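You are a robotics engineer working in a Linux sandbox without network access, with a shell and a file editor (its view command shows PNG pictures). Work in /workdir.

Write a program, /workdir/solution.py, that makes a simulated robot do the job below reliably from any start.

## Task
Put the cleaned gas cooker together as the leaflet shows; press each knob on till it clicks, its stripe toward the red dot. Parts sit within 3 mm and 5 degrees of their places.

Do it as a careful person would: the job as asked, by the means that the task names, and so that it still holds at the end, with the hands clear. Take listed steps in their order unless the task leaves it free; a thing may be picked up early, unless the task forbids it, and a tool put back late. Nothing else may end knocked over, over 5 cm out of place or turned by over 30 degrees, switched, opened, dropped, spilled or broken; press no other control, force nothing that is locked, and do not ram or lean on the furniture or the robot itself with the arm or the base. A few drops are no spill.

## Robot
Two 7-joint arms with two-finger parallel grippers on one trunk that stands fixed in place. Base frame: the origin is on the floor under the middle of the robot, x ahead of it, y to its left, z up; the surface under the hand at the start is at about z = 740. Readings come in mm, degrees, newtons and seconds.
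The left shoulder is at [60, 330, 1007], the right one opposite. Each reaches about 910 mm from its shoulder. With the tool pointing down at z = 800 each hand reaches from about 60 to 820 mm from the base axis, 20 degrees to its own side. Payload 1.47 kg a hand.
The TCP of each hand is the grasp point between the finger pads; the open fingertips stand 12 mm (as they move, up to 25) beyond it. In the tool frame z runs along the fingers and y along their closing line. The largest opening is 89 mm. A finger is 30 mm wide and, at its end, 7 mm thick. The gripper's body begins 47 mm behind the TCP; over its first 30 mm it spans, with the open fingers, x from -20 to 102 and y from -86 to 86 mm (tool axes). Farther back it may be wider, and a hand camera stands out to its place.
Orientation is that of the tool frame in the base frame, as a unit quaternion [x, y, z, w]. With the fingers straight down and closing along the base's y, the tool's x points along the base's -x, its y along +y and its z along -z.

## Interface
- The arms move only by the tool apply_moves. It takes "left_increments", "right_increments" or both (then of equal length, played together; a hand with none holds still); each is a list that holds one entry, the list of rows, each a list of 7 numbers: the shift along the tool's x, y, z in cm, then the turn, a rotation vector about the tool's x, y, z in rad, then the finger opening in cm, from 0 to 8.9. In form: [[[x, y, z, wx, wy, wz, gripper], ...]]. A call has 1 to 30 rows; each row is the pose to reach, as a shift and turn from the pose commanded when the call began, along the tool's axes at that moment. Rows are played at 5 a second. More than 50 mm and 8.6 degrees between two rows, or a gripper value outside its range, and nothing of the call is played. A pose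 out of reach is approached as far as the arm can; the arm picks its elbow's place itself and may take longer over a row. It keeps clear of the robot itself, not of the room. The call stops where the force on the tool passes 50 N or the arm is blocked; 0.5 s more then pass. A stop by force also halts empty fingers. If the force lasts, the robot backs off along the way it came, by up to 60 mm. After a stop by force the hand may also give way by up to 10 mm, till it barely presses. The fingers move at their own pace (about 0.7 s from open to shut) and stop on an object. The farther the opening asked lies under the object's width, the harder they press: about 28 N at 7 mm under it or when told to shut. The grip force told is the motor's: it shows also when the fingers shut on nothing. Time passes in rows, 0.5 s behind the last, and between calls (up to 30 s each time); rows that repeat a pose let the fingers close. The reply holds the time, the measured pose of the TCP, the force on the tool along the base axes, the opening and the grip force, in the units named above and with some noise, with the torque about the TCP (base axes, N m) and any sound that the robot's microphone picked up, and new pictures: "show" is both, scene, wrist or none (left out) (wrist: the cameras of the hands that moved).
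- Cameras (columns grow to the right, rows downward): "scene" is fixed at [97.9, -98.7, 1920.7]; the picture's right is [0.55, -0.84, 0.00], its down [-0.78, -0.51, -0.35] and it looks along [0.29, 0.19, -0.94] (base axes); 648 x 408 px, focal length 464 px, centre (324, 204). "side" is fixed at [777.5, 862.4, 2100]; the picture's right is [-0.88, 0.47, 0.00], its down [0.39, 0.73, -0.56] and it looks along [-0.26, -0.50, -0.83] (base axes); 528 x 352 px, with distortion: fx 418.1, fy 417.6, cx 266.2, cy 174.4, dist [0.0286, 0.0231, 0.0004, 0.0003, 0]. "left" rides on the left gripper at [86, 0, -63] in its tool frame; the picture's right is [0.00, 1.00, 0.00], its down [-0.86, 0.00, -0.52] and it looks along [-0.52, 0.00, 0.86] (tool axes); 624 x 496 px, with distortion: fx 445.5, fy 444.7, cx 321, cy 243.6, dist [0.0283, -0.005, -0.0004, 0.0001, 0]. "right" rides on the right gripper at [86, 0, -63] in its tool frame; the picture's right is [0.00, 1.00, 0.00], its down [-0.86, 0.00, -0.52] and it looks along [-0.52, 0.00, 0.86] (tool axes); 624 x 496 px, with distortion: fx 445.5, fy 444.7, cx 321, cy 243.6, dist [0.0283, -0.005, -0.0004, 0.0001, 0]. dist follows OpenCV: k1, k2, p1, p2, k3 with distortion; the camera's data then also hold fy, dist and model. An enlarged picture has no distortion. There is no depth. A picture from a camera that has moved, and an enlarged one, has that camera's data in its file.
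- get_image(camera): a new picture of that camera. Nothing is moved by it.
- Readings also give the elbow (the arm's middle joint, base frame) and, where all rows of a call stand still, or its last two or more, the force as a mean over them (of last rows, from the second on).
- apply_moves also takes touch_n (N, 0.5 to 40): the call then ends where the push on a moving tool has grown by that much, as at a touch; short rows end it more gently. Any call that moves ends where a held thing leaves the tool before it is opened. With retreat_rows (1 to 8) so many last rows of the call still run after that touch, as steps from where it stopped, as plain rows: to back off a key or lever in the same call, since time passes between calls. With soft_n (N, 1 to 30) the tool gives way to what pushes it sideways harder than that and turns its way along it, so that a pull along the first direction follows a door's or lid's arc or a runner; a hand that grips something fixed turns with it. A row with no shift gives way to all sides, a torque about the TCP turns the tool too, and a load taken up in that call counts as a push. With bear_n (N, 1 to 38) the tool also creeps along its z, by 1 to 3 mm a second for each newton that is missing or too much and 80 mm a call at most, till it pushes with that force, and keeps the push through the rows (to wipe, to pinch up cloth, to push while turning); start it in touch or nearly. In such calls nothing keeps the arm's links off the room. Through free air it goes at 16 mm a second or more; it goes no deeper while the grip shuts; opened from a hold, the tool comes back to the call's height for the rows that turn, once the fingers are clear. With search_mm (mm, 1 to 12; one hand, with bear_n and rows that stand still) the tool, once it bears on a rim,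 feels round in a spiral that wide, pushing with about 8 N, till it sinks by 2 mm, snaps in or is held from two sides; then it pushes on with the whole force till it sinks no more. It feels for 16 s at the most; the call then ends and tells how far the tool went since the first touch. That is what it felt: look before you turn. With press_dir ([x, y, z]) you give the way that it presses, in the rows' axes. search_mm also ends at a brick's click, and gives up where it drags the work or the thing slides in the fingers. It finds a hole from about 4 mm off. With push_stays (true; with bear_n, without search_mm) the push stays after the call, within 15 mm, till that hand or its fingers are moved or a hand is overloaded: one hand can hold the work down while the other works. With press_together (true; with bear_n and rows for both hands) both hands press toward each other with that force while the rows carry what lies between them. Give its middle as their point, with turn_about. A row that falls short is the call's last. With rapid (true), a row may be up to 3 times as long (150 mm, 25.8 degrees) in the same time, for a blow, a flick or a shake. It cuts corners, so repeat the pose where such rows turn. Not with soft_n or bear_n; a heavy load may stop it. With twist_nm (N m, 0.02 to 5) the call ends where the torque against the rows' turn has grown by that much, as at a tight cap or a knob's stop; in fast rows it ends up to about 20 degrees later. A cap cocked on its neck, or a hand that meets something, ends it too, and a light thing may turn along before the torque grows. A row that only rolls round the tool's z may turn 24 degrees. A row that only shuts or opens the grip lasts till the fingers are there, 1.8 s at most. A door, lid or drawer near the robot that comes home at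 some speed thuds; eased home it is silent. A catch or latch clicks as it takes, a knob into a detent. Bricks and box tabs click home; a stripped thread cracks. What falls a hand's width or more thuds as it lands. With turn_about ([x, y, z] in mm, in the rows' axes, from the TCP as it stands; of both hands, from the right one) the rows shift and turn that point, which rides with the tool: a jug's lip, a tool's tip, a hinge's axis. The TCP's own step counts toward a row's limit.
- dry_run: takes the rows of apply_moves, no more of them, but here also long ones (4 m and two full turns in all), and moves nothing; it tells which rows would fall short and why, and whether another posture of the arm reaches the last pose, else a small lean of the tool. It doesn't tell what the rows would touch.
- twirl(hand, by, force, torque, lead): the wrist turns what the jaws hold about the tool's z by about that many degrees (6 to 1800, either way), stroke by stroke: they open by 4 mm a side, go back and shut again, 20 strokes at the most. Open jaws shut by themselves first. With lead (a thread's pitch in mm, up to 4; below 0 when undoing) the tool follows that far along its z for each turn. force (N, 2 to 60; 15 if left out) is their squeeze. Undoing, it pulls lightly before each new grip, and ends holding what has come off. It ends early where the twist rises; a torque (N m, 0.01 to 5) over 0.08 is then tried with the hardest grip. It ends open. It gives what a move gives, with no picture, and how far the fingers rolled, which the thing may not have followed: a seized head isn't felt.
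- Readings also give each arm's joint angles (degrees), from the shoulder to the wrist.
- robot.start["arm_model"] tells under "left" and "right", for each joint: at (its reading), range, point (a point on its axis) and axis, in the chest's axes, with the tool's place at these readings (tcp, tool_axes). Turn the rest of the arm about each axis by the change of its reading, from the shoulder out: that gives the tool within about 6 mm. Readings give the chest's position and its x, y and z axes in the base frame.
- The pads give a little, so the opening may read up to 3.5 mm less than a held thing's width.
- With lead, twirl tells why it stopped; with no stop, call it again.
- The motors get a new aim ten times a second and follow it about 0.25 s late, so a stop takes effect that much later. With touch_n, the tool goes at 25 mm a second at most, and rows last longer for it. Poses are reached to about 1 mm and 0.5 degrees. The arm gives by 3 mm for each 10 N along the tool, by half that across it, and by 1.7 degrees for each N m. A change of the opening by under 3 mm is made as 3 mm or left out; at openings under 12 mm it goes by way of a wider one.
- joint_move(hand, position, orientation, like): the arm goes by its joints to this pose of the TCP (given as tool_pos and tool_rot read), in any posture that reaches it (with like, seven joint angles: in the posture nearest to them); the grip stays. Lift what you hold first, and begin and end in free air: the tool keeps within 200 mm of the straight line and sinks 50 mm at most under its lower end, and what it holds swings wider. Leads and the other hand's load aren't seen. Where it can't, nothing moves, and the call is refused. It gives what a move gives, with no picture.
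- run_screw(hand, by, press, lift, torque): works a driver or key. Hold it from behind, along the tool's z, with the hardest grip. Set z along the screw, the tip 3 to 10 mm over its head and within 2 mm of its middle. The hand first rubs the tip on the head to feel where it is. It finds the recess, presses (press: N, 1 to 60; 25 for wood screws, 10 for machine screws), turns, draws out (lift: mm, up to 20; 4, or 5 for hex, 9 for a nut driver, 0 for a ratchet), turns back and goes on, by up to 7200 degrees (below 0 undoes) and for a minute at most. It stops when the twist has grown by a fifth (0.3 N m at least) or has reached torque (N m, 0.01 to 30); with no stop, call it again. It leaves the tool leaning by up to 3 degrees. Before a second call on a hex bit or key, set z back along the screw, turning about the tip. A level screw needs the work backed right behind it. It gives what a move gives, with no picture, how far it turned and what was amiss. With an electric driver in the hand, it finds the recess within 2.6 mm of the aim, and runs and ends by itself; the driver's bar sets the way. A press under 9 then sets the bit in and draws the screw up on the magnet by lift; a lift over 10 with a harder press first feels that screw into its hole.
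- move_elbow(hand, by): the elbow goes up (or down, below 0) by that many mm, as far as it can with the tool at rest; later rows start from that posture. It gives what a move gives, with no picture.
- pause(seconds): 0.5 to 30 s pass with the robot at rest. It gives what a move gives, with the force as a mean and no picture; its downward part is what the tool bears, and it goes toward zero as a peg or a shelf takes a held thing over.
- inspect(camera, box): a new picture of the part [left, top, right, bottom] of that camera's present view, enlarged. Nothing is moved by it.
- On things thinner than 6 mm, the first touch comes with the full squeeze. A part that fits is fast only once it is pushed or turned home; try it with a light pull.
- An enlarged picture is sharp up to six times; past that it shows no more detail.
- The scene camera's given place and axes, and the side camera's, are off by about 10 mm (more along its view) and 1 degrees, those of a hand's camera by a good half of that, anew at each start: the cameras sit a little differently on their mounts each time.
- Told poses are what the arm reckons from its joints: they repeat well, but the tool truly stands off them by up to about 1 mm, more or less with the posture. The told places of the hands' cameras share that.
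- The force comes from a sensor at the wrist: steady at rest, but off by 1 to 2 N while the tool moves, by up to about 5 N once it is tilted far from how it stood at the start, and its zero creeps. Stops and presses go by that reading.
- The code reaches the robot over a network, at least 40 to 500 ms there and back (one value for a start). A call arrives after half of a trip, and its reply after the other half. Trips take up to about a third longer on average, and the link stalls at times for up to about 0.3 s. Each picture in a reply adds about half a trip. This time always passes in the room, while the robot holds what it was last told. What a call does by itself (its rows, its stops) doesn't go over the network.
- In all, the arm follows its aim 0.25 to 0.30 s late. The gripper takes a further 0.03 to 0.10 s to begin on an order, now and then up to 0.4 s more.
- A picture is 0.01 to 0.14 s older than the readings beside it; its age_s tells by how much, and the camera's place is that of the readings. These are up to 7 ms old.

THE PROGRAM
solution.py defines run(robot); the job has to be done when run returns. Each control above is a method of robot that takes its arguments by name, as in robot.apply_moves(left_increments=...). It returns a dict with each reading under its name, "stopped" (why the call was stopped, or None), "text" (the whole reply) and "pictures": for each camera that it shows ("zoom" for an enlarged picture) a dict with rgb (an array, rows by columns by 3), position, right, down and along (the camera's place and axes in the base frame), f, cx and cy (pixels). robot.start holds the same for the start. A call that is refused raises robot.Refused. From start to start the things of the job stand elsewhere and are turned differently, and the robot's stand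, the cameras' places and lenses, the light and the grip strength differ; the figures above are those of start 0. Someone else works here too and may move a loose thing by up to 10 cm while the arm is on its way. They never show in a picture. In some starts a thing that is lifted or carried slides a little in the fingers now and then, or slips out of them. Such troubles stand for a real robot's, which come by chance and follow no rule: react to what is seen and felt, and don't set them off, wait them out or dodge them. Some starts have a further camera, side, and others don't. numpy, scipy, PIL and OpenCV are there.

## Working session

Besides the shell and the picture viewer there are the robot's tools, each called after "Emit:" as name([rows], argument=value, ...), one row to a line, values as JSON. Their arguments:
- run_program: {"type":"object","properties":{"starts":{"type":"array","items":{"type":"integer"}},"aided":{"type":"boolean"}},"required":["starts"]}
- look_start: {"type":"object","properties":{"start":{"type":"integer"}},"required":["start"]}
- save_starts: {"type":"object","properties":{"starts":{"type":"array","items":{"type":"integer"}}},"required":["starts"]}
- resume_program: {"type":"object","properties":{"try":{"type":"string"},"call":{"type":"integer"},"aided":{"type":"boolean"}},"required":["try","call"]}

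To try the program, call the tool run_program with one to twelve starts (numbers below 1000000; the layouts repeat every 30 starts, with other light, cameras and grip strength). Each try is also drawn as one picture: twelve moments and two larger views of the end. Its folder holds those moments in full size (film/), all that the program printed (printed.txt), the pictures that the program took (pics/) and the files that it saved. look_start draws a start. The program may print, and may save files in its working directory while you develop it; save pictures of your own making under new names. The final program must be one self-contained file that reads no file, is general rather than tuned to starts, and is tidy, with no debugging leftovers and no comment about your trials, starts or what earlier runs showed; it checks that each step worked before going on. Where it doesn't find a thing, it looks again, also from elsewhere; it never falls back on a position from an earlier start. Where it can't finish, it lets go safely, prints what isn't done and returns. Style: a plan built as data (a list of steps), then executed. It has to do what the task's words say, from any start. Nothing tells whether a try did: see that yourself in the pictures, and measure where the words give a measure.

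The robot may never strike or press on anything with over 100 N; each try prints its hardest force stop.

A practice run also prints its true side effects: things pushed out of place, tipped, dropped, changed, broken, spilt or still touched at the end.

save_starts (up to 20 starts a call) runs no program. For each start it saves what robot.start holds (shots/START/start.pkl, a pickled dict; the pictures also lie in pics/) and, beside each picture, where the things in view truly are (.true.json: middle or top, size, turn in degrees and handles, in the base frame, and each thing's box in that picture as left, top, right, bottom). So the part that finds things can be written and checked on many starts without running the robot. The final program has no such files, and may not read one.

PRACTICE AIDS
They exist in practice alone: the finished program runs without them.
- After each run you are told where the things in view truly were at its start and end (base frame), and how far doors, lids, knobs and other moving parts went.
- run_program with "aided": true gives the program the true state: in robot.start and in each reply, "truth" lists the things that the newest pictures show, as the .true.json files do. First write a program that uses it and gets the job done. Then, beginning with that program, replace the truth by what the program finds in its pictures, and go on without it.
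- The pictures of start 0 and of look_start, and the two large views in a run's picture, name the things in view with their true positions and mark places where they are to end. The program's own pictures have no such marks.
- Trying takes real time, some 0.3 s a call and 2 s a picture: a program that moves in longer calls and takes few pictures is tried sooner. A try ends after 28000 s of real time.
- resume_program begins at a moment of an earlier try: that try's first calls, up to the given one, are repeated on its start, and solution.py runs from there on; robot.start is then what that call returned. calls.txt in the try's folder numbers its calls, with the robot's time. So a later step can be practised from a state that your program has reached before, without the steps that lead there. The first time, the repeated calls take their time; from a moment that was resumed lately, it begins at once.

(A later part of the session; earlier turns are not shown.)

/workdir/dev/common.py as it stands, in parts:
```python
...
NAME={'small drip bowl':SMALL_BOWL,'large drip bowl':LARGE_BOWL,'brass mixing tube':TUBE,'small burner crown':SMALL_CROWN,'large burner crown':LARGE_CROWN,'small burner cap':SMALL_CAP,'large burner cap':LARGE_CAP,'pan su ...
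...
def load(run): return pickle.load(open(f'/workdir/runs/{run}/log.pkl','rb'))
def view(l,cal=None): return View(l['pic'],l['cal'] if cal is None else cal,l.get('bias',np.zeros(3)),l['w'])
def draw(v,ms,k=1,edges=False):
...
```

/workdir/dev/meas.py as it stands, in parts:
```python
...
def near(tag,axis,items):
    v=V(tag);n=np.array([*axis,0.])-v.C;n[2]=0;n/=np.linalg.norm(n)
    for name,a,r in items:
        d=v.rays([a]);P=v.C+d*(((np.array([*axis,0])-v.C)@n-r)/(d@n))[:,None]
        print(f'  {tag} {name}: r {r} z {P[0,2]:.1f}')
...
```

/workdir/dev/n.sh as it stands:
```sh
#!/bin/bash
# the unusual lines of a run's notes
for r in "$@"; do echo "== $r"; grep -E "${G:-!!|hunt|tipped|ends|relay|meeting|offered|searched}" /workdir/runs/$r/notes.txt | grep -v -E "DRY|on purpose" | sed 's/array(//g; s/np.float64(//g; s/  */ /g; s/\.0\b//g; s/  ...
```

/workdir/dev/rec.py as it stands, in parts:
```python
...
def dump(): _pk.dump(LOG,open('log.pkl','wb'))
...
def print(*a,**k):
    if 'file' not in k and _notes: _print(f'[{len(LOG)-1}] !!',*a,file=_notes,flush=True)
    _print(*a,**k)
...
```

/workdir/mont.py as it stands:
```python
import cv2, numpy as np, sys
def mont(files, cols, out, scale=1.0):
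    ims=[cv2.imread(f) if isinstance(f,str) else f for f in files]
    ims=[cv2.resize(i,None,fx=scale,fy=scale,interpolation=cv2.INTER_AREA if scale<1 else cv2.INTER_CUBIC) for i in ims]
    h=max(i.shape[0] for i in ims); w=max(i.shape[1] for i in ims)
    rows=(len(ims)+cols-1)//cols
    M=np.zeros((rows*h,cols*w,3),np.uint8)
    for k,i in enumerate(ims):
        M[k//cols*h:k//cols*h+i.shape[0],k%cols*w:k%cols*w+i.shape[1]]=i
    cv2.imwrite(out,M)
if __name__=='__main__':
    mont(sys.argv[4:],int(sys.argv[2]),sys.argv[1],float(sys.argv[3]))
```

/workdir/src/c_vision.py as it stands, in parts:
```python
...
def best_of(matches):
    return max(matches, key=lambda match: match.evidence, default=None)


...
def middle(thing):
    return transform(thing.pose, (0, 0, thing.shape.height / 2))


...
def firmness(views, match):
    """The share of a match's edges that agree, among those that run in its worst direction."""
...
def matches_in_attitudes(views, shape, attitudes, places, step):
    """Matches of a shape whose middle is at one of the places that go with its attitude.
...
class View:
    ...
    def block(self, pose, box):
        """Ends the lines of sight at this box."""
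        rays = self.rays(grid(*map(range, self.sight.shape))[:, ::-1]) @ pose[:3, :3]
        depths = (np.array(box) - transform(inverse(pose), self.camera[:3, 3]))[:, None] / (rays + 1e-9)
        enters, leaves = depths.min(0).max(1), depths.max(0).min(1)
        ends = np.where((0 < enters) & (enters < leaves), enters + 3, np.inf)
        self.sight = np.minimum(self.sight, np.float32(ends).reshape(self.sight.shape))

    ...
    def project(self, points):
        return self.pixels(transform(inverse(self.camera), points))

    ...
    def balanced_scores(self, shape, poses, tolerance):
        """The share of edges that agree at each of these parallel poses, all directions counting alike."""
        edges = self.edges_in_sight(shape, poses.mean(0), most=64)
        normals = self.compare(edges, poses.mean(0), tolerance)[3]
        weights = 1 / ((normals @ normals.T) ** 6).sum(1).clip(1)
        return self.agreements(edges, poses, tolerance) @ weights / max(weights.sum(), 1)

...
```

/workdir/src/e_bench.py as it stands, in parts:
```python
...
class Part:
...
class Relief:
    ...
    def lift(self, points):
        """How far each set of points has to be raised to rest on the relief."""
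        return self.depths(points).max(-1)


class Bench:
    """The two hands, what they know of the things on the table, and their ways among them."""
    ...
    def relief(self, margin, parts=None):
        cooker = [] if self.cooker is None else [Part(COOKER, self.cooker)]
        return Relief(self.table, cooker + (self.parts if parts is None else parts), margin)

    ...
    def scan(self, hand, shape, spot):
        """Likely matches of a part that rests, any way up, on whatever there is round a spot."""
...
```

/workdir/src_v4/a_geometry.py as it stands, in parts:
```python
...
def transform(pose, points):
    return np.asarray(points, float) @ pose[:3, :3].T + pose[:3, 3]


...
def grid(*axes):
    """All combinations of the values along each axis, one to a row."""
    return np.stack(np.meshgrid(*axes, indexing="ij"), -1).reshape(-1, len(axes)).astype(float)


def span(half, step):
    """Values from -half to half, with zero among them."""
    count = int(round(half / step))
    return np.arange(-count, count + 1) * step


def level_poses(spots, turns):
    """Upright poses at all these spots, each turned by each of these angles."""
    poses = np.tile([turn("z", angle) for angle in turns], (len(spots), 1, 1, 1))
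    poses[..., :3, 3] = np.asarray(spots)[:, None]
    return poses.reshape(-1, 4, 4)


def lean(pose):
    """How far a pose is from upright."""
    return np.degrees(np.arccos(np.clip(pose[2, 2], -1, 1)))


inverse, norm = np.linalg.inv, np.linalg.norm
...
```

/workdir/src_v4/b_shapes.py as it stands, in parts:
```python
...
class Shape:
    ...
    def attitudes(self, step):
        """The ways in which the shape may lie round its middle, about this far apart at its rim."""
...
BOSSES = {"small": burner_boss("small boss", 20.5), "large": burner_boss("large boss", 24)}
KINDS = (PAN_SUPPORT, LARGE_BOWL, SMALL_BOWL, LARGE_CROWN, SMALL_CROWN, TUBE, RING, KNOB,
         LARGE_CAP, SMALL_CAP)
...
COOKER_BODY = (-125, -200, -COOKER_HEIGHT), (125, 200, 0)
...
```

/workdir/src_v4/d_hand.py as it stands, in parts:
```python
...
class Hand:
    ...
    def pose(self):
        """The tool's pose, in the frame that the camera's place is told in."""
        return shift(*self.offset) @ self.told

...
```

Emit:
run_program(starts=[3,4,8], aided=true)

```text
start 3: the program ran to its end; ended at 973 s after 432 calls; force stops 0; side effects: none; picture: runs/027_start3/film.png
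truly, at the start (base frame, mm): small drip bowl middle [491.0, 355.0, 747.0], turned 84.0 degrees; brass mixing tube middle [444.0, 242.0, 756.0], turned -88.0 degrees; small burner crown middle [488.0, -490.0, 753.0], turned 144.0 degrees; small burner cap middle [640.0, -409.0, 748.0], turned -63.0 degrees; pan support middle [707.0, 377.0, 770.0], turned -117.0 degrees; chrome knob ring middle [450.0, 187.0, 744.0], turned -177.0 degrees; large drip bowl middle [541.0, -255.0, 747.0], turned -19.0 degrees; brass mixing tube middle [555.0, -423.0, 756.0], turned 106.0 degrees; large burner crown middle [489.0, 506.0, 753.0], turned 106.0 degrees; large burner cap middle [586.0, 529.0, 748.0], turned 172.0 degrees; pan support middle [783.0, -308.0, 770.0], turned -90.0 degrees; chrome knob ring middle [472.0, -64.0, 744.0], turned -122.0 degrees; gas knob middle [453.0, 94.0, 753.0], turned -176.0 degrees; gas knob middle [450.0, 31.0, 753.0], turned 96.0 degrees; two-ring gas cooker middle [655.0, 50.0, 782.0], turned -90.0 degrees
truly, at the end (base frame, mm): small drip bowl middle [672.0, 151.0, 813.0], turned 73.0 degrees; brass mixing tube middle [673.0, -49.0, 824.0], turned -31.0 degrees; small burner crown middle [488.0, -490.0, 753.0], turned 144.0 degrees; small burner cap middle [640.0, -409.0, 748.0], turned -63.0 degrees; pan support middle [707.0, 377.0, 770.0], turned -117.0 degrees; chrome knob ring middle [450.0, 187.0, 744.0], turned -177.0 degrees; large drip bowl middle [674.0, -49.0, 813.0], turned 5.0 degrees; brass mixing tube middle [674.0, 150.0, 824.0], turned 0.0 degrees; large burner crown middle [518.0, 547.0, 753.0], turned 107.0 degrees; large burner cap middle [586.0, 529.0, 748.0], turned 172.0 degrees; pan support middle [783.0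, -308.0, 770.0], turned -90.0 degrees; chrome knob ring middle [472.0, -64.0, 744.0], turned -122.0 degrees; gas knob middle [453.0, 94.0, 753.0], turned -176.0 degrees; gas knob middle [450.0, 31.0, 753.0], turned 96.0 degrees
small drip bowl: stopped in row 20 (left hand): the held thing left the tool; the commanded pose is now the measured one
small drip bowl: it has been moved
step small drip bowl True
step large drip bowl True
step mixing tube True
step mixing tube True

start 4: the program ran to its end; ended at 739 s after 369 calls; force stops 0; side effects: none; picture: runs/027_start4/film.png
truly, at the start (base frame, mm): small drip bowl middle [438.0, 446.0, 747.0], turned 88.0 degrees; brass mixing tube middle [431.0, 346.0, 756.0], turned -107.0 degrees; small burner crown middle [500.0, -301.0, 753.0], turned 49.0 degrees; small burner cap middle [588.0, -329.0, 748.0], turned -158.0 degrees; pan support middle [681.0, 505.0, 770.0], turned 172.0 degrees; chrome knob ring middle [430.0, 258.0, 744.0], turned -105.0 degrees; large drip bowl middle [469.0, -135.0, 747.0], turned -85.0 degrees; brass mixing tube middle [382.0, -236.0, 756.0], turned 126.0 degrees; large burner crown middle [521.0, 574.0, 753.0], turned -99.0 degrees; large burner cap middle [420.0, 630.0, 748.0], turned -51.0 degrees; pan support middle [750.0, -227.0, 770.0], turned -157.0 degrees; chrome knob ring middle [412.0, 6.0, 744.0], turned -113.0 degrees; gas knob middle [435.0, 182.0, 753.0], turned -156.0 degrees; gas knob middle [417.0, 106.0, 753.0], turned -27.0 degrees; two-ring gas cooker middle [605.0, 150.0, 782.0], turned -90.0 degrees
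truly, at the end (base frame, mm): small drip bowl middle [623.0, 250.0, 813.0], turned 53.0 degrees; brass mixing tube middle [624.0, 51.0, 824.0], turned -136.0 degrees; small burner crown middle [500.0, -301.0, 753.0], turned 49.0 degrees; small burner cap middle [588.0, -329.0, 748.0], turned -158.0 degrees; pan support middle [683.0, 512.0, 770.0], turned 169.0 degrees; chrome knob ring middle [430.0, 258.0, 744.0], turned -105.0 degrees; large drip bowl middle [622.0, 51.0, 813.0], turned -72.0 degrees; brass mixing tube middle [623.0, 250.0, 824.0], turned -164.0 degrees; large burner crown middle [521.0, 574.0, 753.0], turned -99.0 degrees; large burner cap middle [420.0, 630.0, 748.0], turned -51.0 degrees; pan support middle [750.0, -227.0, 770.0], turned -157.0 degrees; chrome knob ring middle [412.0, 6.0, 744.0], turned -113.0 degrees; gas knob middle [435.0, 182.0, 753.0], turned -156.0 degrees; gas knob middle [417.0, 106.0, 753.0], turned -27.0 degrees
step small drip bowl True
step large drip bowl True
step mixing tube True
step mixing tube True

start 8: the program ran to its end; ended at 1043 s after 499 calls; force stops 0; side effects: none; picture: runs/027_start8/film.png
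truly, at the start (base frame, mm): small drip bowl middle [516.0, 418.0, 747.0], turned -80.0 degrees; brass mixing tube middle [390.0, 335.0, 756.0], turned -149.0 degrees; small burner crown middle [494.0, -360.0, 753.0], turned -80.0 degrees; small burner cap middle [384.0, -177.0, 748.0], turned -74.0 degrees; pan support middle [730.0, 465.0, 770.0], turned -3.0 degrees; chrome knob ring middle [411.0, 248.0, 744.0], turned 109.0 degrees; large drip bowl middle [508.0, -214.0, 747.0], turned 176.0 degrees; brass mixing tube middle [501.0, -486.0, 756.0], turned -5.0 degrees; large burner crown middle [533.0, 567.0, 753.0], turned -113.0 degrees; large burner cap middle [419.0, 536.0, 748.0], turned -93.0 degrees; pan support middle [745.0, -243.0, 770.0], turned -35.0 degrees; chrome knob ring middle [389.0, -61.0, 744.0], turned 109.0 degrees; gas knob middle [430.0, 134.0, 753.0], turned 173.0 degrees; gas knob middle [446.0, 7.0, 753.0], turned -2.0 degrees; two-ring gas cooker middle [605.0, 100.0, 782.0], turned -90.0 degrees
truly, at the end (base frame, mm): small drip bowl middle [624.0, 200.0, 813.0], turned -103.0 degrees; brass mixing tube middle [623.0, 0.0, 824.0], turned -98.0 degrees; small burner crown middle [494.0, -360.0, 753.0], turned -80.0 degrees; small burner cap middle [384.0, -177.0, 748.0], turned -74.0 degrees; pan support middle [730.0, 465.0, 770.0], turned -3.0 degrees; chrome knob ring middle [411.0, 248.0, 744.0], turned 109.0 degrees; large drip bowl middle [624.0, 0.0, 813.0], turned -147.0 degrees; brass mixing tube middle [624.0, 201.0, 824.0], turned -144.0 degrees; large burner crown middle [533.0, 567.0, 753.0], turned -113.0 degrees; large burner cap middle [419.0, 536.0, 748.0], turned -93.0 degrees; pan support middle [745.0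, -243.0, 770.0], turned -35.0 degrees; chrome knob ring middle [389.0, -61.0, 744.0], turned 109.0 degrees; gas knob middle [430.0, 134.0, 753.0], turned 173.0 degrees; gas knob middle [446.0, 7.0, 753.0], turned -2.0 degrees
step small drip bowl True
step large drip bowl True
step mixing tube True
mixing tube: it is not where it was seen
step mixing tube True
```

```bash
cd /workdir && G='!!|hunt|tipped|ends|relay|meeting|offered|searched|gripped|held mix|see mix' W=170 dev/n.sh 027_start3 027_start4 027_start8 | grep -v -E '^\[[0-9]+\] meeting|^ \['
```

```text
== 027_start3
[23] gripped 5.3 [-0.4 -0.4 0. -0.1 -0. -0.2]
[23] !! small bowl: stopped in row 20 (left hand): the held thing left the tool; the commanded pose is now the measured one
[26] hunt small bowl [671.8 150.1 769.4] scan [[690. 135. 823.] l19 e0.66] truth [[690, 133, 827]]
[29] hunt small bowl [689.8 134.8 822.8] examine [[690. 134. 824.] l18 e0.60] truth [[690, 133, 827]]
[31] !! small bowl: it has been moved
[34] gripped 5.3 [-0.9 0.1 0.2 0.3 0.2 -0.3]
[37] !! step small bowl True
[39] gripped 5.3 [-0.4 -0.4 -0.1 -0.1 -0.4 -0. ]
[41] !! step large bowl True
[42] see mixing tube share 0.78 seen 1.00 [-1. -0.3 0. 0. 0. 0. ]
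[43] see mixing tube share 0.81 seen 1.00 [-0.2 -0.4 0. 0. 0. 0. ]
[43] gripped 19.5 [-0.2 -0.6 -0.9 -0.1 -0.1 -0.4]
[44] held mixing tube share 0.77 seen 0.62 [-1.3 -0.2 -0.9 -0.4 0.4 0.1]
[46] hunt mixing tube [557.1 280.8 769.4] scan [[663. 160. 833.] l38 e0.16] truth [[538, 263, 753], [555, -423, 756]]
[49] hunt mixing tube [662.7 159.9 833.1] examine [] truth [[538, 263, 753], [555, -423, 756]]
[51] hunt mixing tube [453.2 379.4 769.4] scan [[488. 507. 755.] l12 e0.29, [541. 265. 752.] l69 e0.26, [540. 265. 751.] l115 e0.21] truth [[538, 263, 753], [555, -423, 7
[54] hunt mixing tube [488.4 507.1 755.4] examine [] truth [[538, 263, 753], [555, -423, 756]]
[57] hunt mixing tube [540.9 265.5 752.3] examine [[538. 262. 752.] l71 e0.47, [536. 262. 752.] l115 e0.25] truth [[538, 263, 753], [555, -423, 756]]
[57] ends mixing tube right [552.5 258.5 747.4] 59.999999999999986
[58] see mixing tube share 0.84 seen 1.00 [ 0.1 -0.5 -0.2 -0. 0. 0. ]
[59] see mixing tube share 0.87 seen 1.00 [ 0.1 -0. 0.3 -0. 0. 0. ]
[59] gripped 19.5 [ 0.3 0.3 0.1 0.4 -0.1 -0.1]
[60] held mixing tube share 0.83 seen 0.66 [ 0.3 0.2 -1.4 0.4 0.2 0.1]
[61] see mixing tube share 0.58 seen 1.00 [-0.7 -0.7 1.8 0. 0. 0. ]
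[62] see mixing tube share 0.49 seen 1.00 [ 0.2 -0.3 -0.5 0. 0. 0. ]
[62] gripped 19.5 [ 1.4 -0.1 -0.7 -0.1 -0.5 0. ]
[63] held mixing tube share 0.77 seen 0.68 [-4.8 0.2 -2. 0.4 0.7 0.1]
[64] held mixing tube share 0.77 seen 0.69 [ 0.1 0.1 -0.1 0.2 -0.3 0.1]
[65] !! step mixing tube True
[66] see mixing tube share 0.79 seen 1.00 [-0.2 -0.7 0. 0. 0. 0. ]
[67] see mixing tube share 0.82 seen 1.00 [-0.1 0. 0. 0. 0. 0. ]
[67] gripped 20.1 [ 0.7 -0.9 -0.7 -0.4 -0.3 -0.3]
[68] held mixing tube share 0.85 seen 0.64 [-1.1 -0.2 -0.6 -0.5 0.7 0. ]
[70] hunt mixing tube [ 582.4 -180.4 769.4] scan [[ 609. -180. 751.] l102 e0.21, [671. -59. 839.] l63 e0.17] truth [[673, -49, 824], [608, -179, 754]]
[73] hunt mixing tube [ 609.5 -180.2 750.7] examine [[ 609. -180. 753.] l106 e0.40, [ 609. -181. 754.] l80 e0.21] truth [[673, -49, 824], [608, -179, 754]]
[73] ends mixing tube right [ 598.9 -168.1 757.8] 105.00000000000001
[74] see mixing tube share 0.67 seen 1.00 [-0. 0. 0.1 -0. -0. -0. ]
[75] see mixing tube share 0.78 seen 0.93 [-0. -0. 0. -0. -0. -0.]
[75] gripped 19.2 [ 0.1 -0.4 -0.2 -0.2 0.4 0.2]
[76] held mixing tube share 0.77 seen 0.54 [ 1.5 -0.2 -0. -0.4 -1.3 0. ]
[76] tipped mixing tube left [553.2 61.8 819.7] 105.00000000000001
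[77] see mixing tube share 0.49 seen 1.00 [ 0. 2.3 -0.8 0. 0. 0. ]
[78] see mixing tube share 0.54 seen 0.99 [ 0.2 -0.6 -0.7 0. 0. 0. ]
[78] gripped 16.7 [ 0.3 -0.4 -1.1 -0.1 0.5 -0.1]
[79] held mixing tube share 0.78 seen 0.68 [-0.1 0.3 0.5 -0.2 -1.9 0.2]
[80] offered mixing tube share 0.72 seen 1.00 [-3.3 -2.5 -0.3 -0.9 0.2 -0. ] [12.3, 19.9, 11.3, 119.2, 86.1, 40.8, -76.4]
[80] gripped 20.1 [-0.3 -0.1 -0.7 -0.5 0.1 -0.3]
[81] held mixing tube share 0.82 seen 0.63 [-1.2 0.1 -0.7 0.2 0.6 -0. ]
[82] see mixing tube share 0.74 seen 1.00 [-1.8 0.4 0. 0. 0. -0. ]
[83] see mixing tube share 0.83 seen 1.00 [-0.7 0.1 0. 0. 0. -0. ]
[83] gripped 20.1 [-1.8 0.1 -1.1 0.2 0.4 0.3]
[84] held mixing tube share 0.84 seen 0.59 [0.8 0.1 1. 0.1 0.2 0.1]
[85] held mixing tube share 0.75 seen 0.59 [ 1.1 -0.1 1.2 -0.1 -0.1 0.1]
[85] searched [-0.1 0.2 -0.4 -0.2 0. -0. ] 1]]
[86] held mixing tube share 0.65 seen 0.59 [ 2.5 0.2 2. 0.2 -1.1 0. ]
[87] !! step mixing tube True
== 027_start4
[23] gripped 5.1 [-0.2 0.4 -0.7 0.2 0.4 0. ]
[25] !! step small bowl True
[27] gripped 5.1 [-0.4 -0.5 -0.8 0. 0.1 0.1]
[29] !! step large bowl True
[30] see mixing tube share 0.75 seen 1.00 [ 0.6 -0.4 0. 0. 0. 0. ]
[31] see mixing tube share 0.92 seen 0.71 [-0.2 -0.1 0. 0. 0. 0. ]
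[31] gripped 19.1 [-0.7 -0. -1. 0.1 0.2 0.5]
[32] held mixing tube share 0.78 seen 0.61 [-1.8 0.1 -1.2 0. 0.7 -0.1]
[34] hunt mixing tube [570.4 377.7 769.9] scan [] truth [[571, 386, 753], [382, -236, 756]]
[36] hunt mixing tube [625. 479.4 769.9] scan [[572. 385. 751.] l68 e0.26, [522. 574. 756.] l151 e0.26, [574. 390. 756.] l166 e0.18] truth [[571, 386, 753], [382, -236, 7
[39] hunt mixing tube [572. 384.9 751. ] examine [[572. 385. 752.] l71 e0.45, [572. 386. 753.] l117 e0.24] truth [[571, 386, 753], [382, -236, 756]]
[39] ends mixing tube left [565.9 371. 747.9] 75
[40] see mixing tube share 0.70 seen 1.00 [ 0.2 -0.1 0.6 -0. -0. 0. ]
[41] see mixing tube share 0.79 seen 1.00 [ 0.1 0. 0.3 -0. -0. 0. ]
[41] gripped 19.1 [-0. 0.2 0.1 -0.1 -0.1 -0.3]
[42] held mixing tube share 0.72 seen 0.62 [ 0.3 -0. -2.3 -0.1 2. 0. ]
[43] held mixing tube share 0.75 seen 0.63 [ 0. -0.4 -0.1 -0.7 0.1 0. ]
[44] see mixing tube share 0.62 seen 1.00 [-0.7 0.1 2. 0. 0. -0. ]
[45] see mixing tube share 0.59 seen 1.00 [ 0.2 0.1 -0.5 0. 0. -0. ]
[45] gripped 19.1 [ 0.1 0.5 0. 0.1 -0.1 0.1]
[46] held mixing tube share 0.76 seen 0.67 [-1.8 0.6 -1. 0.9 -0.7 -0. ]
[47] !! step mixing tube True
[48] see mixing tube share 0.78 seen 1.00 [ 0.7 -0.1 0. 0. 0. 0. ]
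[49] see mixing tube share 0.77 seen 1.00 [-0.1 0. 0. 0. 0. 0. ]
[49] gripped 19.9 [ 0.2 -0.5 -0.7 -0.3 0.1 0.3]
[50] held mixing tube share 0.74 seen 0.63 [-1.4 -0.2 -1.1 0. 0.8 0. ]
[52] hunt mixing tube [611.6 -77.4 769.9] scan [[621. 47. 845.] l162 e0.18, [615. -94. 758.] l165 e0.16, [ 669. -188. 751.] l93 e0.05] truth [[624, 51, 824], [610, -99, 7
[55] hunt mixing tube [621.1 46.6 844.8] examine [[622. 54. 839.] l148 e0.07, [617. 46. 832.] l43 e-0.16, [627. 48. 834.] l144 e-0.24] truth [[624, 51, 824], [610, -99, 7
[58] hunt mixing tube [614.7 -93.5 757.8] examine [[ 610. -100. 754.] l105 e0.50, [ 610. -101. 755.] l77 e0.21] truth [[624, 51, 824], [610, -99, 754]]
[58] ends mixing tube right [620.1 -87.9 757.7] 90.00000000000003
[59] see mixing tube share 0.58 seen 1.00 [-0. -0. -0.1 0. 0. -0. ]
[60] see mixing tube share 0.60 seen 1.00 [ 0.4 0. 0.3 0. 0. -0. ]
[60] gripped 32 [ 0.5 -0.2 0.1 0.2 0.3 0.1]
[61] held mixing tube share 0.53 seen 0.64 [-1.3 -1.7 0.5 -0.1 -0.1 -0.8]
[61] tipped mixing tube left [523.1 161.3 819.7] 105.00000000000001
[62] see mixing tube share 0.61 seen 1.00 [ 0.1 2.7 0.6 -0. 0. 0. ]
[63] see mixing tube share 0.64 seen 0.96 [-0.1 -0.3 -0.3 -0. 0. 0. ]
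[63] gripped 16.8 [-0. -0.6 -0.2 -0.2 -0.2 -0. ]
[64] held mixing tube share 0.52 seen 0.61 [-1.5 0.1 3.6 0.6 -0.4 0.1]
[65] offered mixing tube share 0.44 seen 1.00 [-0. 0.5 -4.7 0.3 -2.3 0. ] [8.2, 25.8, 27.2, 119.7, 108.3, 36.8, -130.2]
[65] gripped 19.1 [-0.5 -0.4 0. -0.3 0.1 0.1]
[66] held mixing tube share 0.75 seen 0.57 [-0.3 -0.4 -0.2 -0.1 3.4 -0. ]
[67] see mixing tube share 0.74 seen 1.00 [ 0.8 1.2 0. 0. 0. -0. ]
[68] see mixing tube share 0.81 seen 1.00 [ 0.2 0.2 0. 0. 0. -0. ]
[68] gripped 19.9 [ 0.2 -0.5 0.6 0.1 0. 0.1]
[69] held mixing tube share 0.86 seen 0.62 [-1.2 -0.1 -0.8 -0.2 0.5 0.1]
[70] !! step mixing tube True
== 027_start8
[23] gripped 5.6 [ 0.4 0.1 -0.7 0.2 -0.2 0. ]
[25] !! step small bowl True
[27] gripped 4.8 [-0. -0. -0.1 0.1 0.2 -0.2]
[30] !! step large bowl True
[31] see mixing tube share 0.80 seen 1.00 [ 0.2 -0.1 0. 0. 0. 0. ]
[32] see mixing tube share 0.83 seen 1.00 [0.2 0.1 0. 0. 0. 0. ]
[32] gripped 20.1 [1.3 0.3 1.2 0.1 0.1 0.3]
[33] held mixing tube share 0.76 seen 0.64 [-1.6 0.2 -1.1 0. 0.7 0.1]
[35] hunt mixing tube [641.5 328.6 770. ] scan [[655. 344. 752.] l100 e0.25, [656. 345. 753.] l70 e0.17] truth [[655, 343, 754], [501, -486, 756]]
[38] hunt mixing tube [655.3 343.9 752.3] examine [[655. 343. 754.] l106 e0.43, [656. 344. 755.] l78 e0.21] truth [[655, 343, 754], [501, -486, 756]]
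[38] ends mixing tube left [648.2 329.3 758.4] 90.00000000000001
[39] see mixing tube share 0.49 seen 1.00 [-0.4 0. 0.4 0. -0. -0. ]
[40] see mixing tube share 0.48 seen 1.00 [ 0. 0. 0. 0. -0. -0.]
[40] gripped 32 [-0.5 -0.3 0.4 0. 0. -0. ]
[41] held mixing tube share 0.64 seen 0.59 [ 2.3 -2.2 0.2 -0.8 0.1 8.8]
[42] held mixing tube share 0.61 seen 0.59 [-0.6 0.4 0.2 -0.8 0.3 -0.1]
[42] tipped mixing tube right [506.3 86.5 820.3] 105.00000000000001
[43] see mixing tube share 0.35 seen 1.00 [-0.1 0.4 0.1 0. 0. 0. ]
[44] see mixing tube share 0.63 seen 0.97 [-0.2 -0.3 0.6 0. 0. 0. ]
[44] gripped 16.8 [-0.2 -1.3 0.4 -0.2 0. -0.1]
[45] held mixing tube share 0.73 seen 0.74 [ 2.5 0.2 0. 0.7 -1.5 -0. ]
[46] offered mixing tube share 0.71 seen 1.00 [ 1. -1.5 -0.5 -0.7 -0.3 -0. ] [-19.3, 6.1, 24, 136.8, 75.6, 50.9, -69.5]
[46] gripped 20.1 [-0.2 -0.2 0.2 -0.3 0.1 -0.5]
[47] held mixing tube share 0.79 seen 0.65 [-1.5 0.1 -0.2 -0.2 1.7 0.1]
[48] see mixing tube share 0.73 seen 1.00 [ 0.6 -0. 0. 0. 0. -0. ]
[49] see mixing tube share 0.83 seen 1.00 [ 0.3 0. 0. 0. 0. -0. ]
[49] gripped 20.1 [ 0.2 0.4 0. 0.1 0. -0.1]
[50] held mixing tube share 0.74 seen 0.65 [-1.5 0.2 -0.9 0.1 0.7 0. ]
[51] !! step mixing tube True
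[52] see mixing tube share 0.76 seen 1.00 [ 0.2 -0.3 0. 0. 0. 0. ]
[53] see mixing tube share 0.82 seen 1.00 [ 0.1 -0.1 0. 0. 0. 0. ]
[53] gripped 19.6 [ 0.1 -0.4 -0. -0.1 -0. -0.2]
[54] held mixing tube share 0.78 seen 0.61 [-2.1 0. -2.3 -0.1 1.5 -0. ]
[55] held mixing tube share 0.79 seen 0.61 [-0.3 0.1 -0.3 -0. 0.1 0. ]
[57] hunt mixing tube [ 498.8 -127. 770. ] scan [[617. -1. 835.] l170 e-0.03] truth [[623, 0, 824], [511, -169, 754]]
[60] hunt mixing tube [617.2 -1. 834.7] examine [] truth [[623, 0, 824], [511, -169, 754]]
[62] hunt mixing tube [ 404.7 -229.6 770. ] scan [[ 492. -359. 755.] l145 e0.20, [ 494. -361. 752.] l33 e0.08] truth [[623, 0, 824], [511, -169, 754]]
[65] hunt mixing tube [ 492.3 -359.1 754.8] examine [[ 492. -362. 752.] l143 e-0.14] truth [[623, 0, 824], [511, -169, 754]]
[68] hunt mixing tube [ 493.8 -360.6 751.8] examine [] truth [[623, 0, 824], [511, -169, 754]]
[70] hunt mixing tube [405. -9.6 770. ] scan [] truth [[623, 0, 824], [511, -169, 754]]
[72] hunt mixing tube [ 624.7 -229.9 770. ] scan [[ 511. -169. 754.] l105 e0.30, [ 509. -170. 752.] l70 e0.16, [ 497. -359. 757.] l2 e0.16] truth [[623, 0, 824], [511, -1
[75] hunt mixing tube [ 510.7 -169.2 753.6] examine [[ 511. -169. 754.] l105 e0.39, [ 510. -168. 755.] l78 e0.19] truth [[623, 0, 824], [511, -169, 754]]
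[75] ends mixing tube right [ 525.1 -162.5 758. ] 90.00000000000003
[76] see mixing tube share 0.51 seen 1.00 [ 0.2 -0. -0.2 0. -0. -0. ]
[77] see mixing tube share 0.58 seen 1.00 [ 0.2 0.1 0.2 0. -0. -0. ]
[77] gripped 32 [ 0.3 -0.3 0.7 -0.2 0.1 -0.4]
[78] held mixing tube share 0.60 seen 0.61 [-1.4 -2.4 -0.1 -0.2 -0.5 -0.8]
[79] held mixing tube share 0.60 seen 0.59 [-0.2 -0.4 -0.1 -0.2 -0.4 -0.2]
[79] tipped mixing tube left [527.2 106.6 820. ] 105.00000000000001
[80] see mixing tube share 0.34 seen 0.87 [ 0.1 8.2 -0.5 0. 0. -0. ]
[80] !! mixing tube: it is not where it was seen
[83] hunt mixing tube [513.1 100.3 770. ] scan [[608. 1. 844.] l6 e0.25] truth [[623, 0, 824], [510, 108, 816]]
[86] hunt mixing tube [607.8 0.5 843.9] examine [] truth [[623, 0, 824], [510, 108, 816]]
[88] hunt mixing tube [405.2 210.2 770. ] scan [[510. 108. 815.] l105 e0.32] truth [[623, 0, 824], [510, 108, 816]]
[91] hunt mixing tube [509.8 108. 815.4] examine [[510. 108. 816.] l104 e0.48, [509. 107. 816.] l76 e0.20] truth [[623, 0, 824], [510, 108, 816]]
[91] tipped mixing tube right [522.8 116.9 819.7] 75.00000000000003
[92] see mixing tube share 0.52 seen 1.00 [ 0.1 0.3 0.2 0. 0. -0. ]
[93] see mixing tube share 0.57 seen 1.00 [-0.1 -0.1 -0.4 0. 0. -0. ]
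[93] gripped 16.8 [ 0.2 -0.3 0.2 -0.2 0.3 -0.2]
[94] held mixing tube share 0.70 seen 0.47 [-1.1 0.4 0.8 0.7 1.5 -0.1]
[95] offered mixing tube share 0.64 seen 1.00 [-0.1 0.4 -0.1 -0.8 -1. -0. ] [19.1, 2.9, -9.5, 136.3, 69.8, 44.7, -55.9]
[95] gripped 19.6 [ 0.4 0.7 -0.1 0.4 0. 0. ]
[96] held mixing tube share 0.79 seen 0.62 [-1.7 0.2 -0.4 0.2 1.3 -0. ]
[97] see mixing tube share 0.75 seen 1.00 [0.4 0.3 0. 0. 0. 0. ]
[98] see mixing tube share 0.82 seen 1.00 [ 0.1 -0.3 0. 0. 0. 0. ]
[98] gripped 19.6 [ 0. -0.8 0.3 -0.3 -0.1 -0.5]
[99] held mixing tube share 0.73 seen 0.62 [-1.2 -0.2 -0.7 -0.8 0.6 0. ]
[100] !! step mixing tube True
```

```bash
cd /workdir && cat dev/show.py | head -40; ls dev; python3 dev/show.py 027_start8 - 56 57 82 83 2>&1 | tail -3
```

```text
from common import *
run=sys.argv[1];L=load(run);SH={s.name:s for s in KINDS};ims=[]
for i in map(int,sys.argv[3:]):
    l=L[i];v=view(l);ms=[]
    for name,pose,exp,tag in l.get('matches',[])[-1:]:
        e=v.edges_in_sight(SH[name],pose);ag,sh=v.compare(e,pose,0.6)[:2];w=norm(e[:,3:],axis=1)
        ms.append(Match(SH[name],pose,ag@w/max(sh@w,1),0,0))
    k=2 if 'z' in sys.argv[2] else 1
    a=draw(v,ms,k,edges='e' in sys.argv[2]) if 'r' not in sys.argv[2] else cv2.resize(v.rgb[...,::-1].copy(),None,fx=k,fy=k)
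    if k==2:
        c=np.clip(v.project(middle(ms[0]))*2,[312,248],[936,744]).astype(int);a=a[c[1]-248:c[1]+248,c[0]-312:c[0]+312].copy()
    cv2.putText(a,f"{i} {l['side'][0]} {l['by'][0]}",(5,20),0,0.6,(0,255,0),2);ims.append(a)
mont(ims,min(len(ims),3 if len(ims)<7 else 4),'/workdir/v/a.png',0.8 if len(ims)<7 else 0.7)
cal.npy
cal0.py
cal1.py
common.py
e1.py
e10.py
e2.py
e3.py
e4.py
e5.py
e6.py
e7.py
e8.py
e9.py
ed.py
inject.py
lib0.py
look1.py
meas.py
mock.py
n.sh
q.py
rec.py
short.py
show.py
stat.py
t1.py
t10.py
t11.py
t12.py
t13.py
t14.py
t15.py
t16.py
t17.py
t2.py
t3.py
t4.py
t5.py
t6.py
t7.py
t8.py
t9.py
vis0.py
wall.py
```

View /workdir/v/a.png

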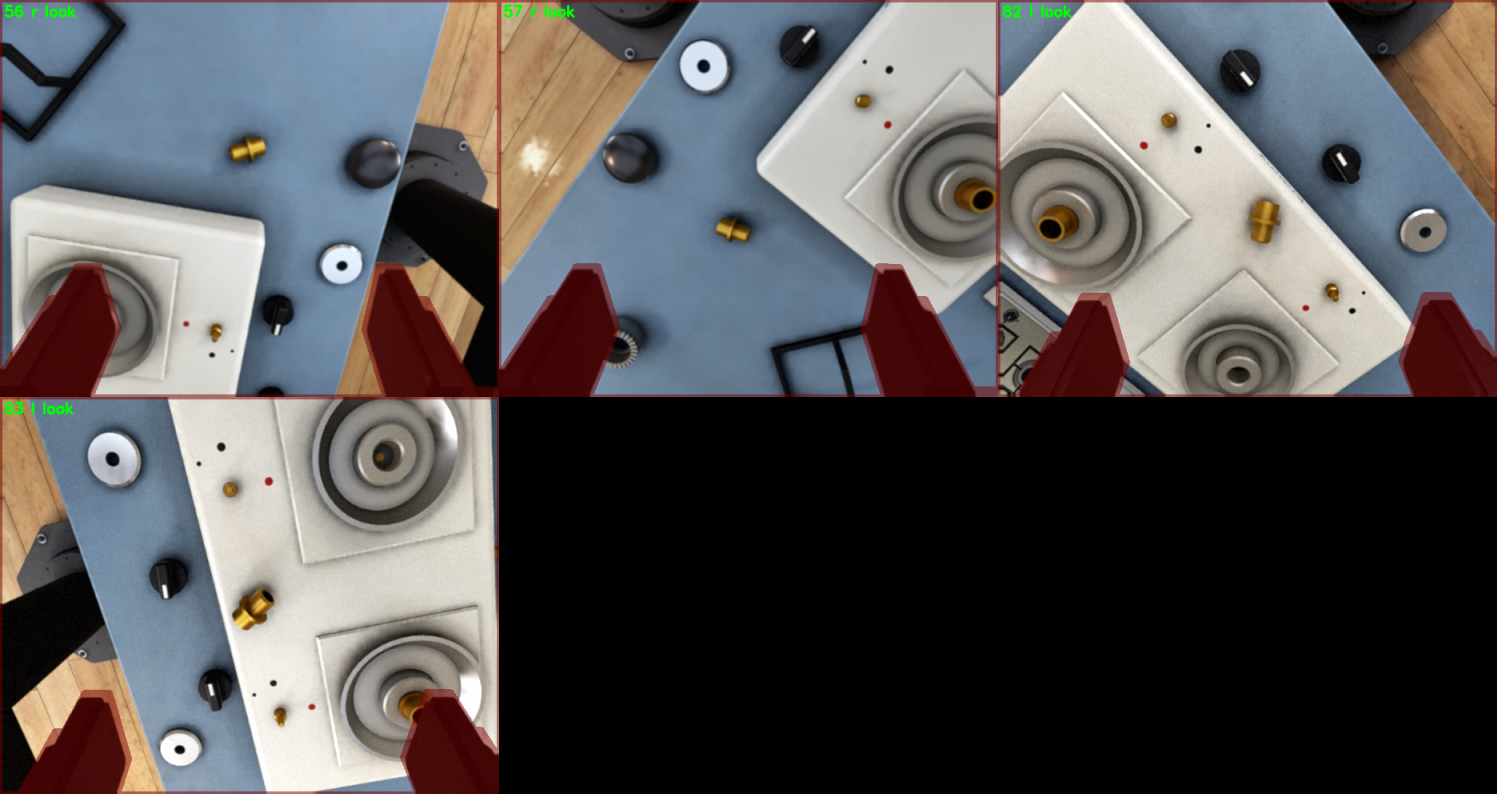

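```bash
cd /workdir && cat dev/t12.py dev/t11.py dev/t16.py | head -120
```

```text
from common import *
L=load(sys.argv[1])
for i in map(int,sys.argv[2:]):
    v=view(L[i]);p,r=v.dots()
    print(i,[(tuple(q.round().astype(int)),bool(x)) for q,x in zip(p,r)], v.on_level(p[r],802))
    print(rough_cooker_pose(v))
# best match near a given spot: t11.py RUN i,j shape x y z
from common import *
run,idx,s=sys.argv[1],eval(sys.argv[2]),eval(sys.argv[3]);spot=np.array(sys.argv[4:7],float);L=load(run)
vs=[view(L[i]) for i in idx];ck=true_cooker(int(run.split('start')[1]))
for v in vs: v.block(ck,COOKER_BODY)
ms=matches_in_attitudes(vs,s,list(s.attitudes(6)),lambda a:spot+grid(span(2.5,2.5),span(2.5,2.5),span(2.5,2.5)),2.5)
ms.sort(key=lambda m:-m.evidence)
for m in ms[:3]: print(middle(m),m.pose[:3,2],round(m.share,2),round(m.evidence,2),[round(firmness([v],m),2) for v in vs])
m=ms[0];ims=[];k=3 if s.radius<40 else 1
for v in vs:
    c=v.project(middle(m)).astype(int)*k;a=draw(v,[m],k,edges=True);ims.append(cv2.copyMakeBorder(a,200,200,200,200,0)[c[1]:c[1]+400,c[0]:c[0]+400] if k>1 else a)
mont(ims,len(ims),sys.argv[7],0.9 if k>1 else 0.77)
from common import *
L=load('023_start3');cal=[l['cal'] for l in load('014_start3') if l['side']=='right'][-1]
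ims=[];K=2
for l in L:
    v=view(l,cal);pose,w=l['other']
    x,z=np.meshgrid(np.arange(-130,170,1/K),np.arange(-320,40,1/K))
    p=v.project(transform(pose,np.stack([x,x*0+15*np.sign(transform(inverse(pose),v.camera[:3,3])[1]),z],-1).reshape(-1,3))).reshape(*x.shape,2)
    a=cv2.remap(np.ascontiguousarray(v.rgb[...,::-1]),np.float32(p[...,0]),np.float32(p[...,1]),cv2.INTER_CUBIC)
    a=np.uint8(255*(a/255)**0.6)
    for lo,hi in hand_boxes(w): cv2.rectangle(a,(int((lo[0]+130)*K),int((lo[2]+320)*K)),(int((hi[0]+130)*K),int((hi[2]+320)*K)),(0,255,0),1)
    cv2.putText(a,str(w),(5,20),0,0.6,(0,255,255),2);ims.append(a)
print(transform(inverse(pose),v.camera[:3,3]))
mont(ims,2,'/workdir/v/a.png',1)
```

```bash
cd /workdir && cat dev/t10.py | head -60; du -sh runs; ls runs/*/log.pkl | wc -l; df -h /workdir | tail -1
```

```text
from common import *
for r in sorted(glob.glob('/workdir/runs/01[467]_*')):
    r=r.split('/')[-1];L=load(r);last={'left':0,'right':0};out=[]
    for i,l in enumerate(L):
        q=l['q'];s=l['side'];o=1 if s=='left' else -1
        w=transform(l['told'],(0,0,-247));sh=np.array([60,330*o,1007])
        bad=abs(q[2])>55
        if bad and not last[s]: out.append(f"#{i}{s[0]} q3={q[2]:.0f} q1={q[0]:.0f} out={norm((w-sh)[:2]):.0f} up={w[2]-1007:.0f} oth={norm(w-sh*(1,-1,1)):.0f} {l['by'][2][:6]}")
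        last[s]=bad
    print(r[4:],*out,sep=' | ')
8.7G	runs
76
/dev/vda        252G   11G   72G  13% /
```

```bash
cd /workdir && cat > dev/t18.py <<'E'
# collects the logged scans whose part truly lay within the scanned square
from common import *
import gc
TN={v.name:k for k,v in NAME.items()};cases=[]
for r in sorted(glob.glob('/workdir/runs/*/log.pkl')):
    r=r.split('/')[-2]
    if int(r[:3])<17: continue
    try: L=load(r)
    except Exception: continue
    for i,l in enumerate(L):
        h=l.get('hunt')
        if not h or h['within']!='scan' or not l['truth']: continue
        fitted=[p[1][:3,3] for p in h['parts'] if p[0]==h['shape']]
        T={tuple(t['centre']) for k in (i-1,i) for t in L[k]['truth'] or [] if t['name']==TN[h['shape']]}
        T=[np.array(t) for t in T if np.abs(np.subtract(t,h['spot'])[:2]).max()<128 and all(norm((t-f)[:2])>9 for f in fitted)]
        if T: cases.append(dict(run=r,i=i,logs=[{k:L[j][k] for k in ('pic','cal','bias','w')} for j in (i-1,i)],hunt=h,truth=T[0]))
    del L;gc.collect()
pickle.dump(cases,open('/workdir/dev/scans.pkl','wb'))
import collections;print(collections.Counter(c['hunt']['shape'] for c in cases))
E
cat > dev/t19.py <<'E'
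# replays the collected scans: t19.py part_of_name [k n]
from common import *
import common
note_hunt=lambda *a:None
SH={s.name:s for s in (*KINDS,*BOSSES.values())}
cases=[c for c in pickle.load(open('/workdir/dev/scans.pkl','rb')) if any(w in c['hunt']['shape'] for w in sys.argv[1].split(','))]
if len(sys.argv)>2: cases=cases[int(sys.argv[2])::int(sys.argv[3])]
common.note_hunt=note_hunt
for c in cases:
    h=c['hunt'];b=Bench.__new__(Bench);b.cooker=h['cooker'];b.parts=[Part(SH[n],p,fitted=f) for n,p,f in h['parts']]
    vs=[view(l) for l in c['logs']]
    for v in vs: v.block(b.cooker,COOKER_BODY)
    it=iter(vs);b.look_at=lambda *a:next(it);t=time.process_time()
    ms=b.scan(None,SH[h['shape']],h['spot'])
    rank=[k for k,m in enumerate(ms) if norm(middle(m)-c['truth'])<(14 if m.shape.radius<40 else 30)]
    print(c['run'][:3],c['run'][9:],c['i'],h['shape'][-9:],c['truth'].astype(int),'rank',rank[0] if rank else 'MISS',f'e{ms[rank[0]].evidence:.2f}' if rank else '',f'{time.process_time()-t:.0f}s',flush=True)
E
cd dev && python3 t18.py && (timeout 500 python3 t19.py tube 0 2 > /tmp/a.txt 2>&1 & timeout 500 python3 t19.py tube 1 2 > /tmp/b.txt 2>&1; wait); paste /tmp/a.txt /tmp/b.txt
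```

```text
Counter({'mixing tube': 39, 'knob ring': 18, 'large burner cap': 16, 'pan support': 15, 'large burner crown': 10, 'knob': 10, 'small drip bowl': 7, 'large drip bowl': 7, 'small burner crown': 6, 'small burner cap': 6})
017 12 53 xing tube [473 -99 824] rank 0 e0.69 0s	017 12 60 xing tube [480 259 754] rank 0 e0.19 15s
017 13 47 xing tube [ 531 -178  816] rank 0 e0.25 13s	017 13 58 xing tube [ 540 -156  816] rank 1 e0.16 17s
017 13 68 xing tube [ 437 -195  752] rank 1 e0.18 14s	017 14 42 xing tube [412   7 753] rank MISS  11s
017 14 53 xing tube [412   7 753] rank 0 e0.28 13s	017 14 60 xing tube [486  99 816] rank MISS  10s
017 15 58 xing tube [473 201 824] rank 0 e0.37 15s	020 30 32 xing tube [ 353 -205  756] rank 0 e0.63 0s
020 30 43 xing tube [387 282 754] rank 0 e0.34 13s	021 49 32 xing tube [399 153 753] rank 0 e-0.06 14s
021 49 44 xing tube [399 153 753] rank 0 e0.20 12s	021 49 50 xing tube [399 153 753] rank 0 e0.28 10s
021 49 56 xing tube [399 153 753] rank 0 e0.27 12s	021 49 72 xing tube [576 201 824] rank 0 e0.61 0s
021 49 83 xing tube [579 200 824] rank 0 e0.24 14s	021 49 94 xing tube [579 200 824] rank 0 e0.23 11s
024 60 34 xing tube [ 348 -128  756] rank 0 e0.65 0s	024 64 35 xing tube [431 346 756] rank 0 e0.66 0s
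025 5 46 xing tube [581 121 827] rank 0 e0.41 14s	025 6 34 xing tube [ 315 -184  754] rank MISS  14s
025 6 43 xing tube [ 315 -184  754] rank 0 e0.41 12s	025 6 55 xing tube [ 310 -206  753] rank 0 e0.33 13s
025 7 49 xing tube [538 208 826] rank 0 e0.34 12s	025 9 36 xing tube [366  26 756] rank 0 e0.55 15s
025 9 48 xing tube [286  13 753] rank 0 e-0.00 13s	027 3 46 xing tube [538 263 753] rank MISS  14s
027 3 51 xing tube [538 263 753] rank 1 e0.26 15s	027 3 70 xing tube [ 608 -179  754] rank 0 e0.21 16s
027 4 34 xing tube [571 386 753] rank MISS  17s	027 4 36 xing tube [571 386 753] rank 0 e0.26 18s
027 4 52 xing tube [610 -99 754] rank 1 e0.16 15s	027 8 35 xing tube [655 343 754] rank 0 e0.25 15s
027 8 57 xing tube [ 511 -169  754] rank MISS  15s	027 8 62 xing tube [ 511 -169  754] rank MISS  16s
027 8 72 xing tube [ 511 -169  754] rank 0 e0.30 16s	027 8 83 xing tube [510 108 816] rank MISS  17s
027 8 88 xing tube [510 108 816] rank 0 e0.32 14s	
```

```bash
cd /workdir/dev && cat > t20.py <<'E'
from common import *
import common
SH={s.name:s for s in (*KINDS,*BOSSES.values())}
want={('017_start14',42),('017_start14',60),('025_start6',34),('027_start3',46),('027_start4',34),('027_start8',57),('027_start8',62),('027_start8',83)}
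cases=[c for c in pickle.load(open('/workdir/dev/scans.pkl','rb')) if (c['run'],c['i']) in want]
ims=[]
for c in cases:
    h=c['hunt'];s=SH[h['shape']];vs=[view(l) for l in c['logs']]
    for v in vs: v.block(h['cooker'],COOKER_BODY)
    ms=matches_in_attitudes(vs,s,[a for a in s.attitudes(6) if 60<lean(a)<120],lambda a:c['truth']+grid(span(2,2),span(2,2),span(2,2)),2.5)
    m=best_of(ms)
    sc=[float(v.balanced_scores(s,m.pose[None],3.5)[0]) for v in vs]
    # the best coarse guess near the truth, and the 60th best elsewhere
    b=Bench.__new__(Bench);b.cooker=h['cooker'];b.parts=[Part(SH[n],p,fitted=f) for n,p,f in h['parts']]
    spots=h['spot']+grid(span(130,5),span(130,5),[0]);rel=b.relief(-3);near=[];far=[]
    for a in s.attitudes(8):
        pl=spots+np.outer(rel.lift(np.float32(spots[:,None]+transform(a,s.skin[:100]))),(0,0,1))
        S=sum(v.balanced_scores(s,level_poses(pl,[0])@a,3.5) for v in vs);k=norm(pl-c['truth'],axis=1)<8
        near.append(S[k].max() if k.any() else 0);far+=sorted(S[~k])[-12:]
    print(c['run'],c['i'],f'firm {m.evidence:.2f}',np.round([firmness([v],m) for v in vs],2),'score',np.round(sc,2),f'coarse {max(near):.2f} rank {np.sum(np.array(far)>max(near))}')
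    for v in vs:
        k=3;p=v.project(middle(m)).astype(int)*k;a=draw(v,[m],k,edges=True);ims.append(cv2.copyMakeBorder(a,120,120,120,120,0)[p[1]:p[1]+240,p[0]:p[0]+240])
mont(ims,6,'/workdir/v/a.png',1)
E
python3 t20.py
```

```text
017_start14 42 firm 0.17 [0.26 0.05] score [0.49 0.14] coarse 0.54 rank 34
017_start14 60 firm 0.28 [0.16 0.38] score [0.36 0.64] coarse 0.61 rank 17
025_start6 34 firm 0.16 [0.18 0.13] score [0.32 0.51] coarse 0.54 rank 31
027_start3 46 firm 0.20 [0.13 0.25] score [0.22 0.6 ] coarse 0.68 rank 2
027_start4 34 firm 0.24 [0.1 0.3] score [0.43 0.48] coarse 0.94 rank 0
027_start8 57 firm 0.13 [0.13 0.13] score [0.32 0.37] coarse 0.63 rank 11
027_start8 62 firm 0.10 [0.06 0.13] score [0.36 0.44] coarse 0.81 rank 0
027_start8 83 firm 0.29 [0.19 0.32] score [0.43 0.58] coarse 0.63 rank 10
```

View /workdir/v/a.png

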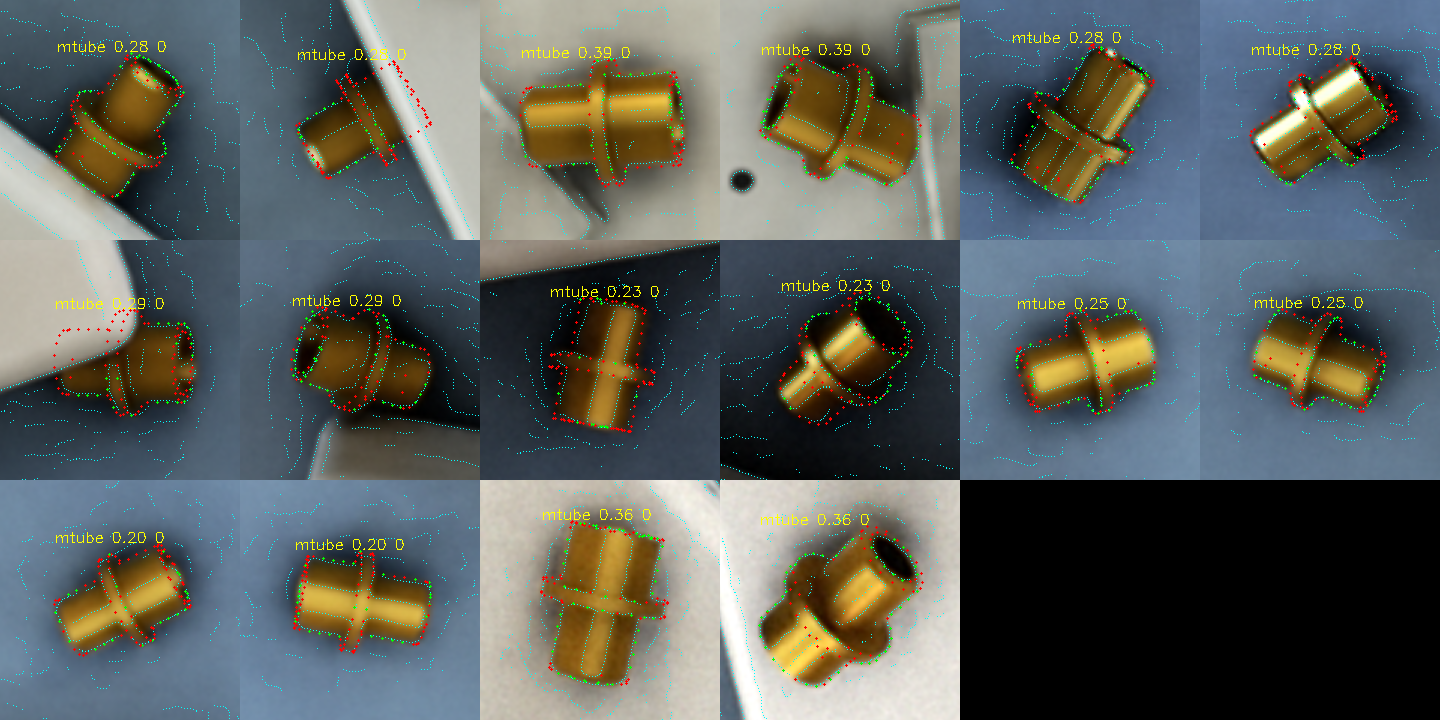

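```bash
cd /workdir/dev && cat > t21.py <<'E'
from common import *
ims=[]
for n in range(20):
    s=pickle.load(open(f'/workdir/shots/{n}/start.pkl','rb'));rgb=np.asarray(s['pictures']['left']['rgb'],np.float32)
    sm=cv2.GaussianBlur(rgb,(0,0),0.9);r,b=sm[...,0],sm[...,2];br=np.clip(((r-b)/(r+b+20)-0.25)/0.2,0,1)
    a=np.hstack([np.uint8(rgb[...,::-1]),cv2.cvtColor(np.uint8(br*255),cv2.COLOR_GRAY2BGR)])
    ims.append(cv2.resize(a,None,fx=.3,fy=.3,interpolation=cv2.INTER_AREA))
mont(ims,4,'/workdir/v/a.png',1)
E
python3 t21.py
```

```text
(no output)
```

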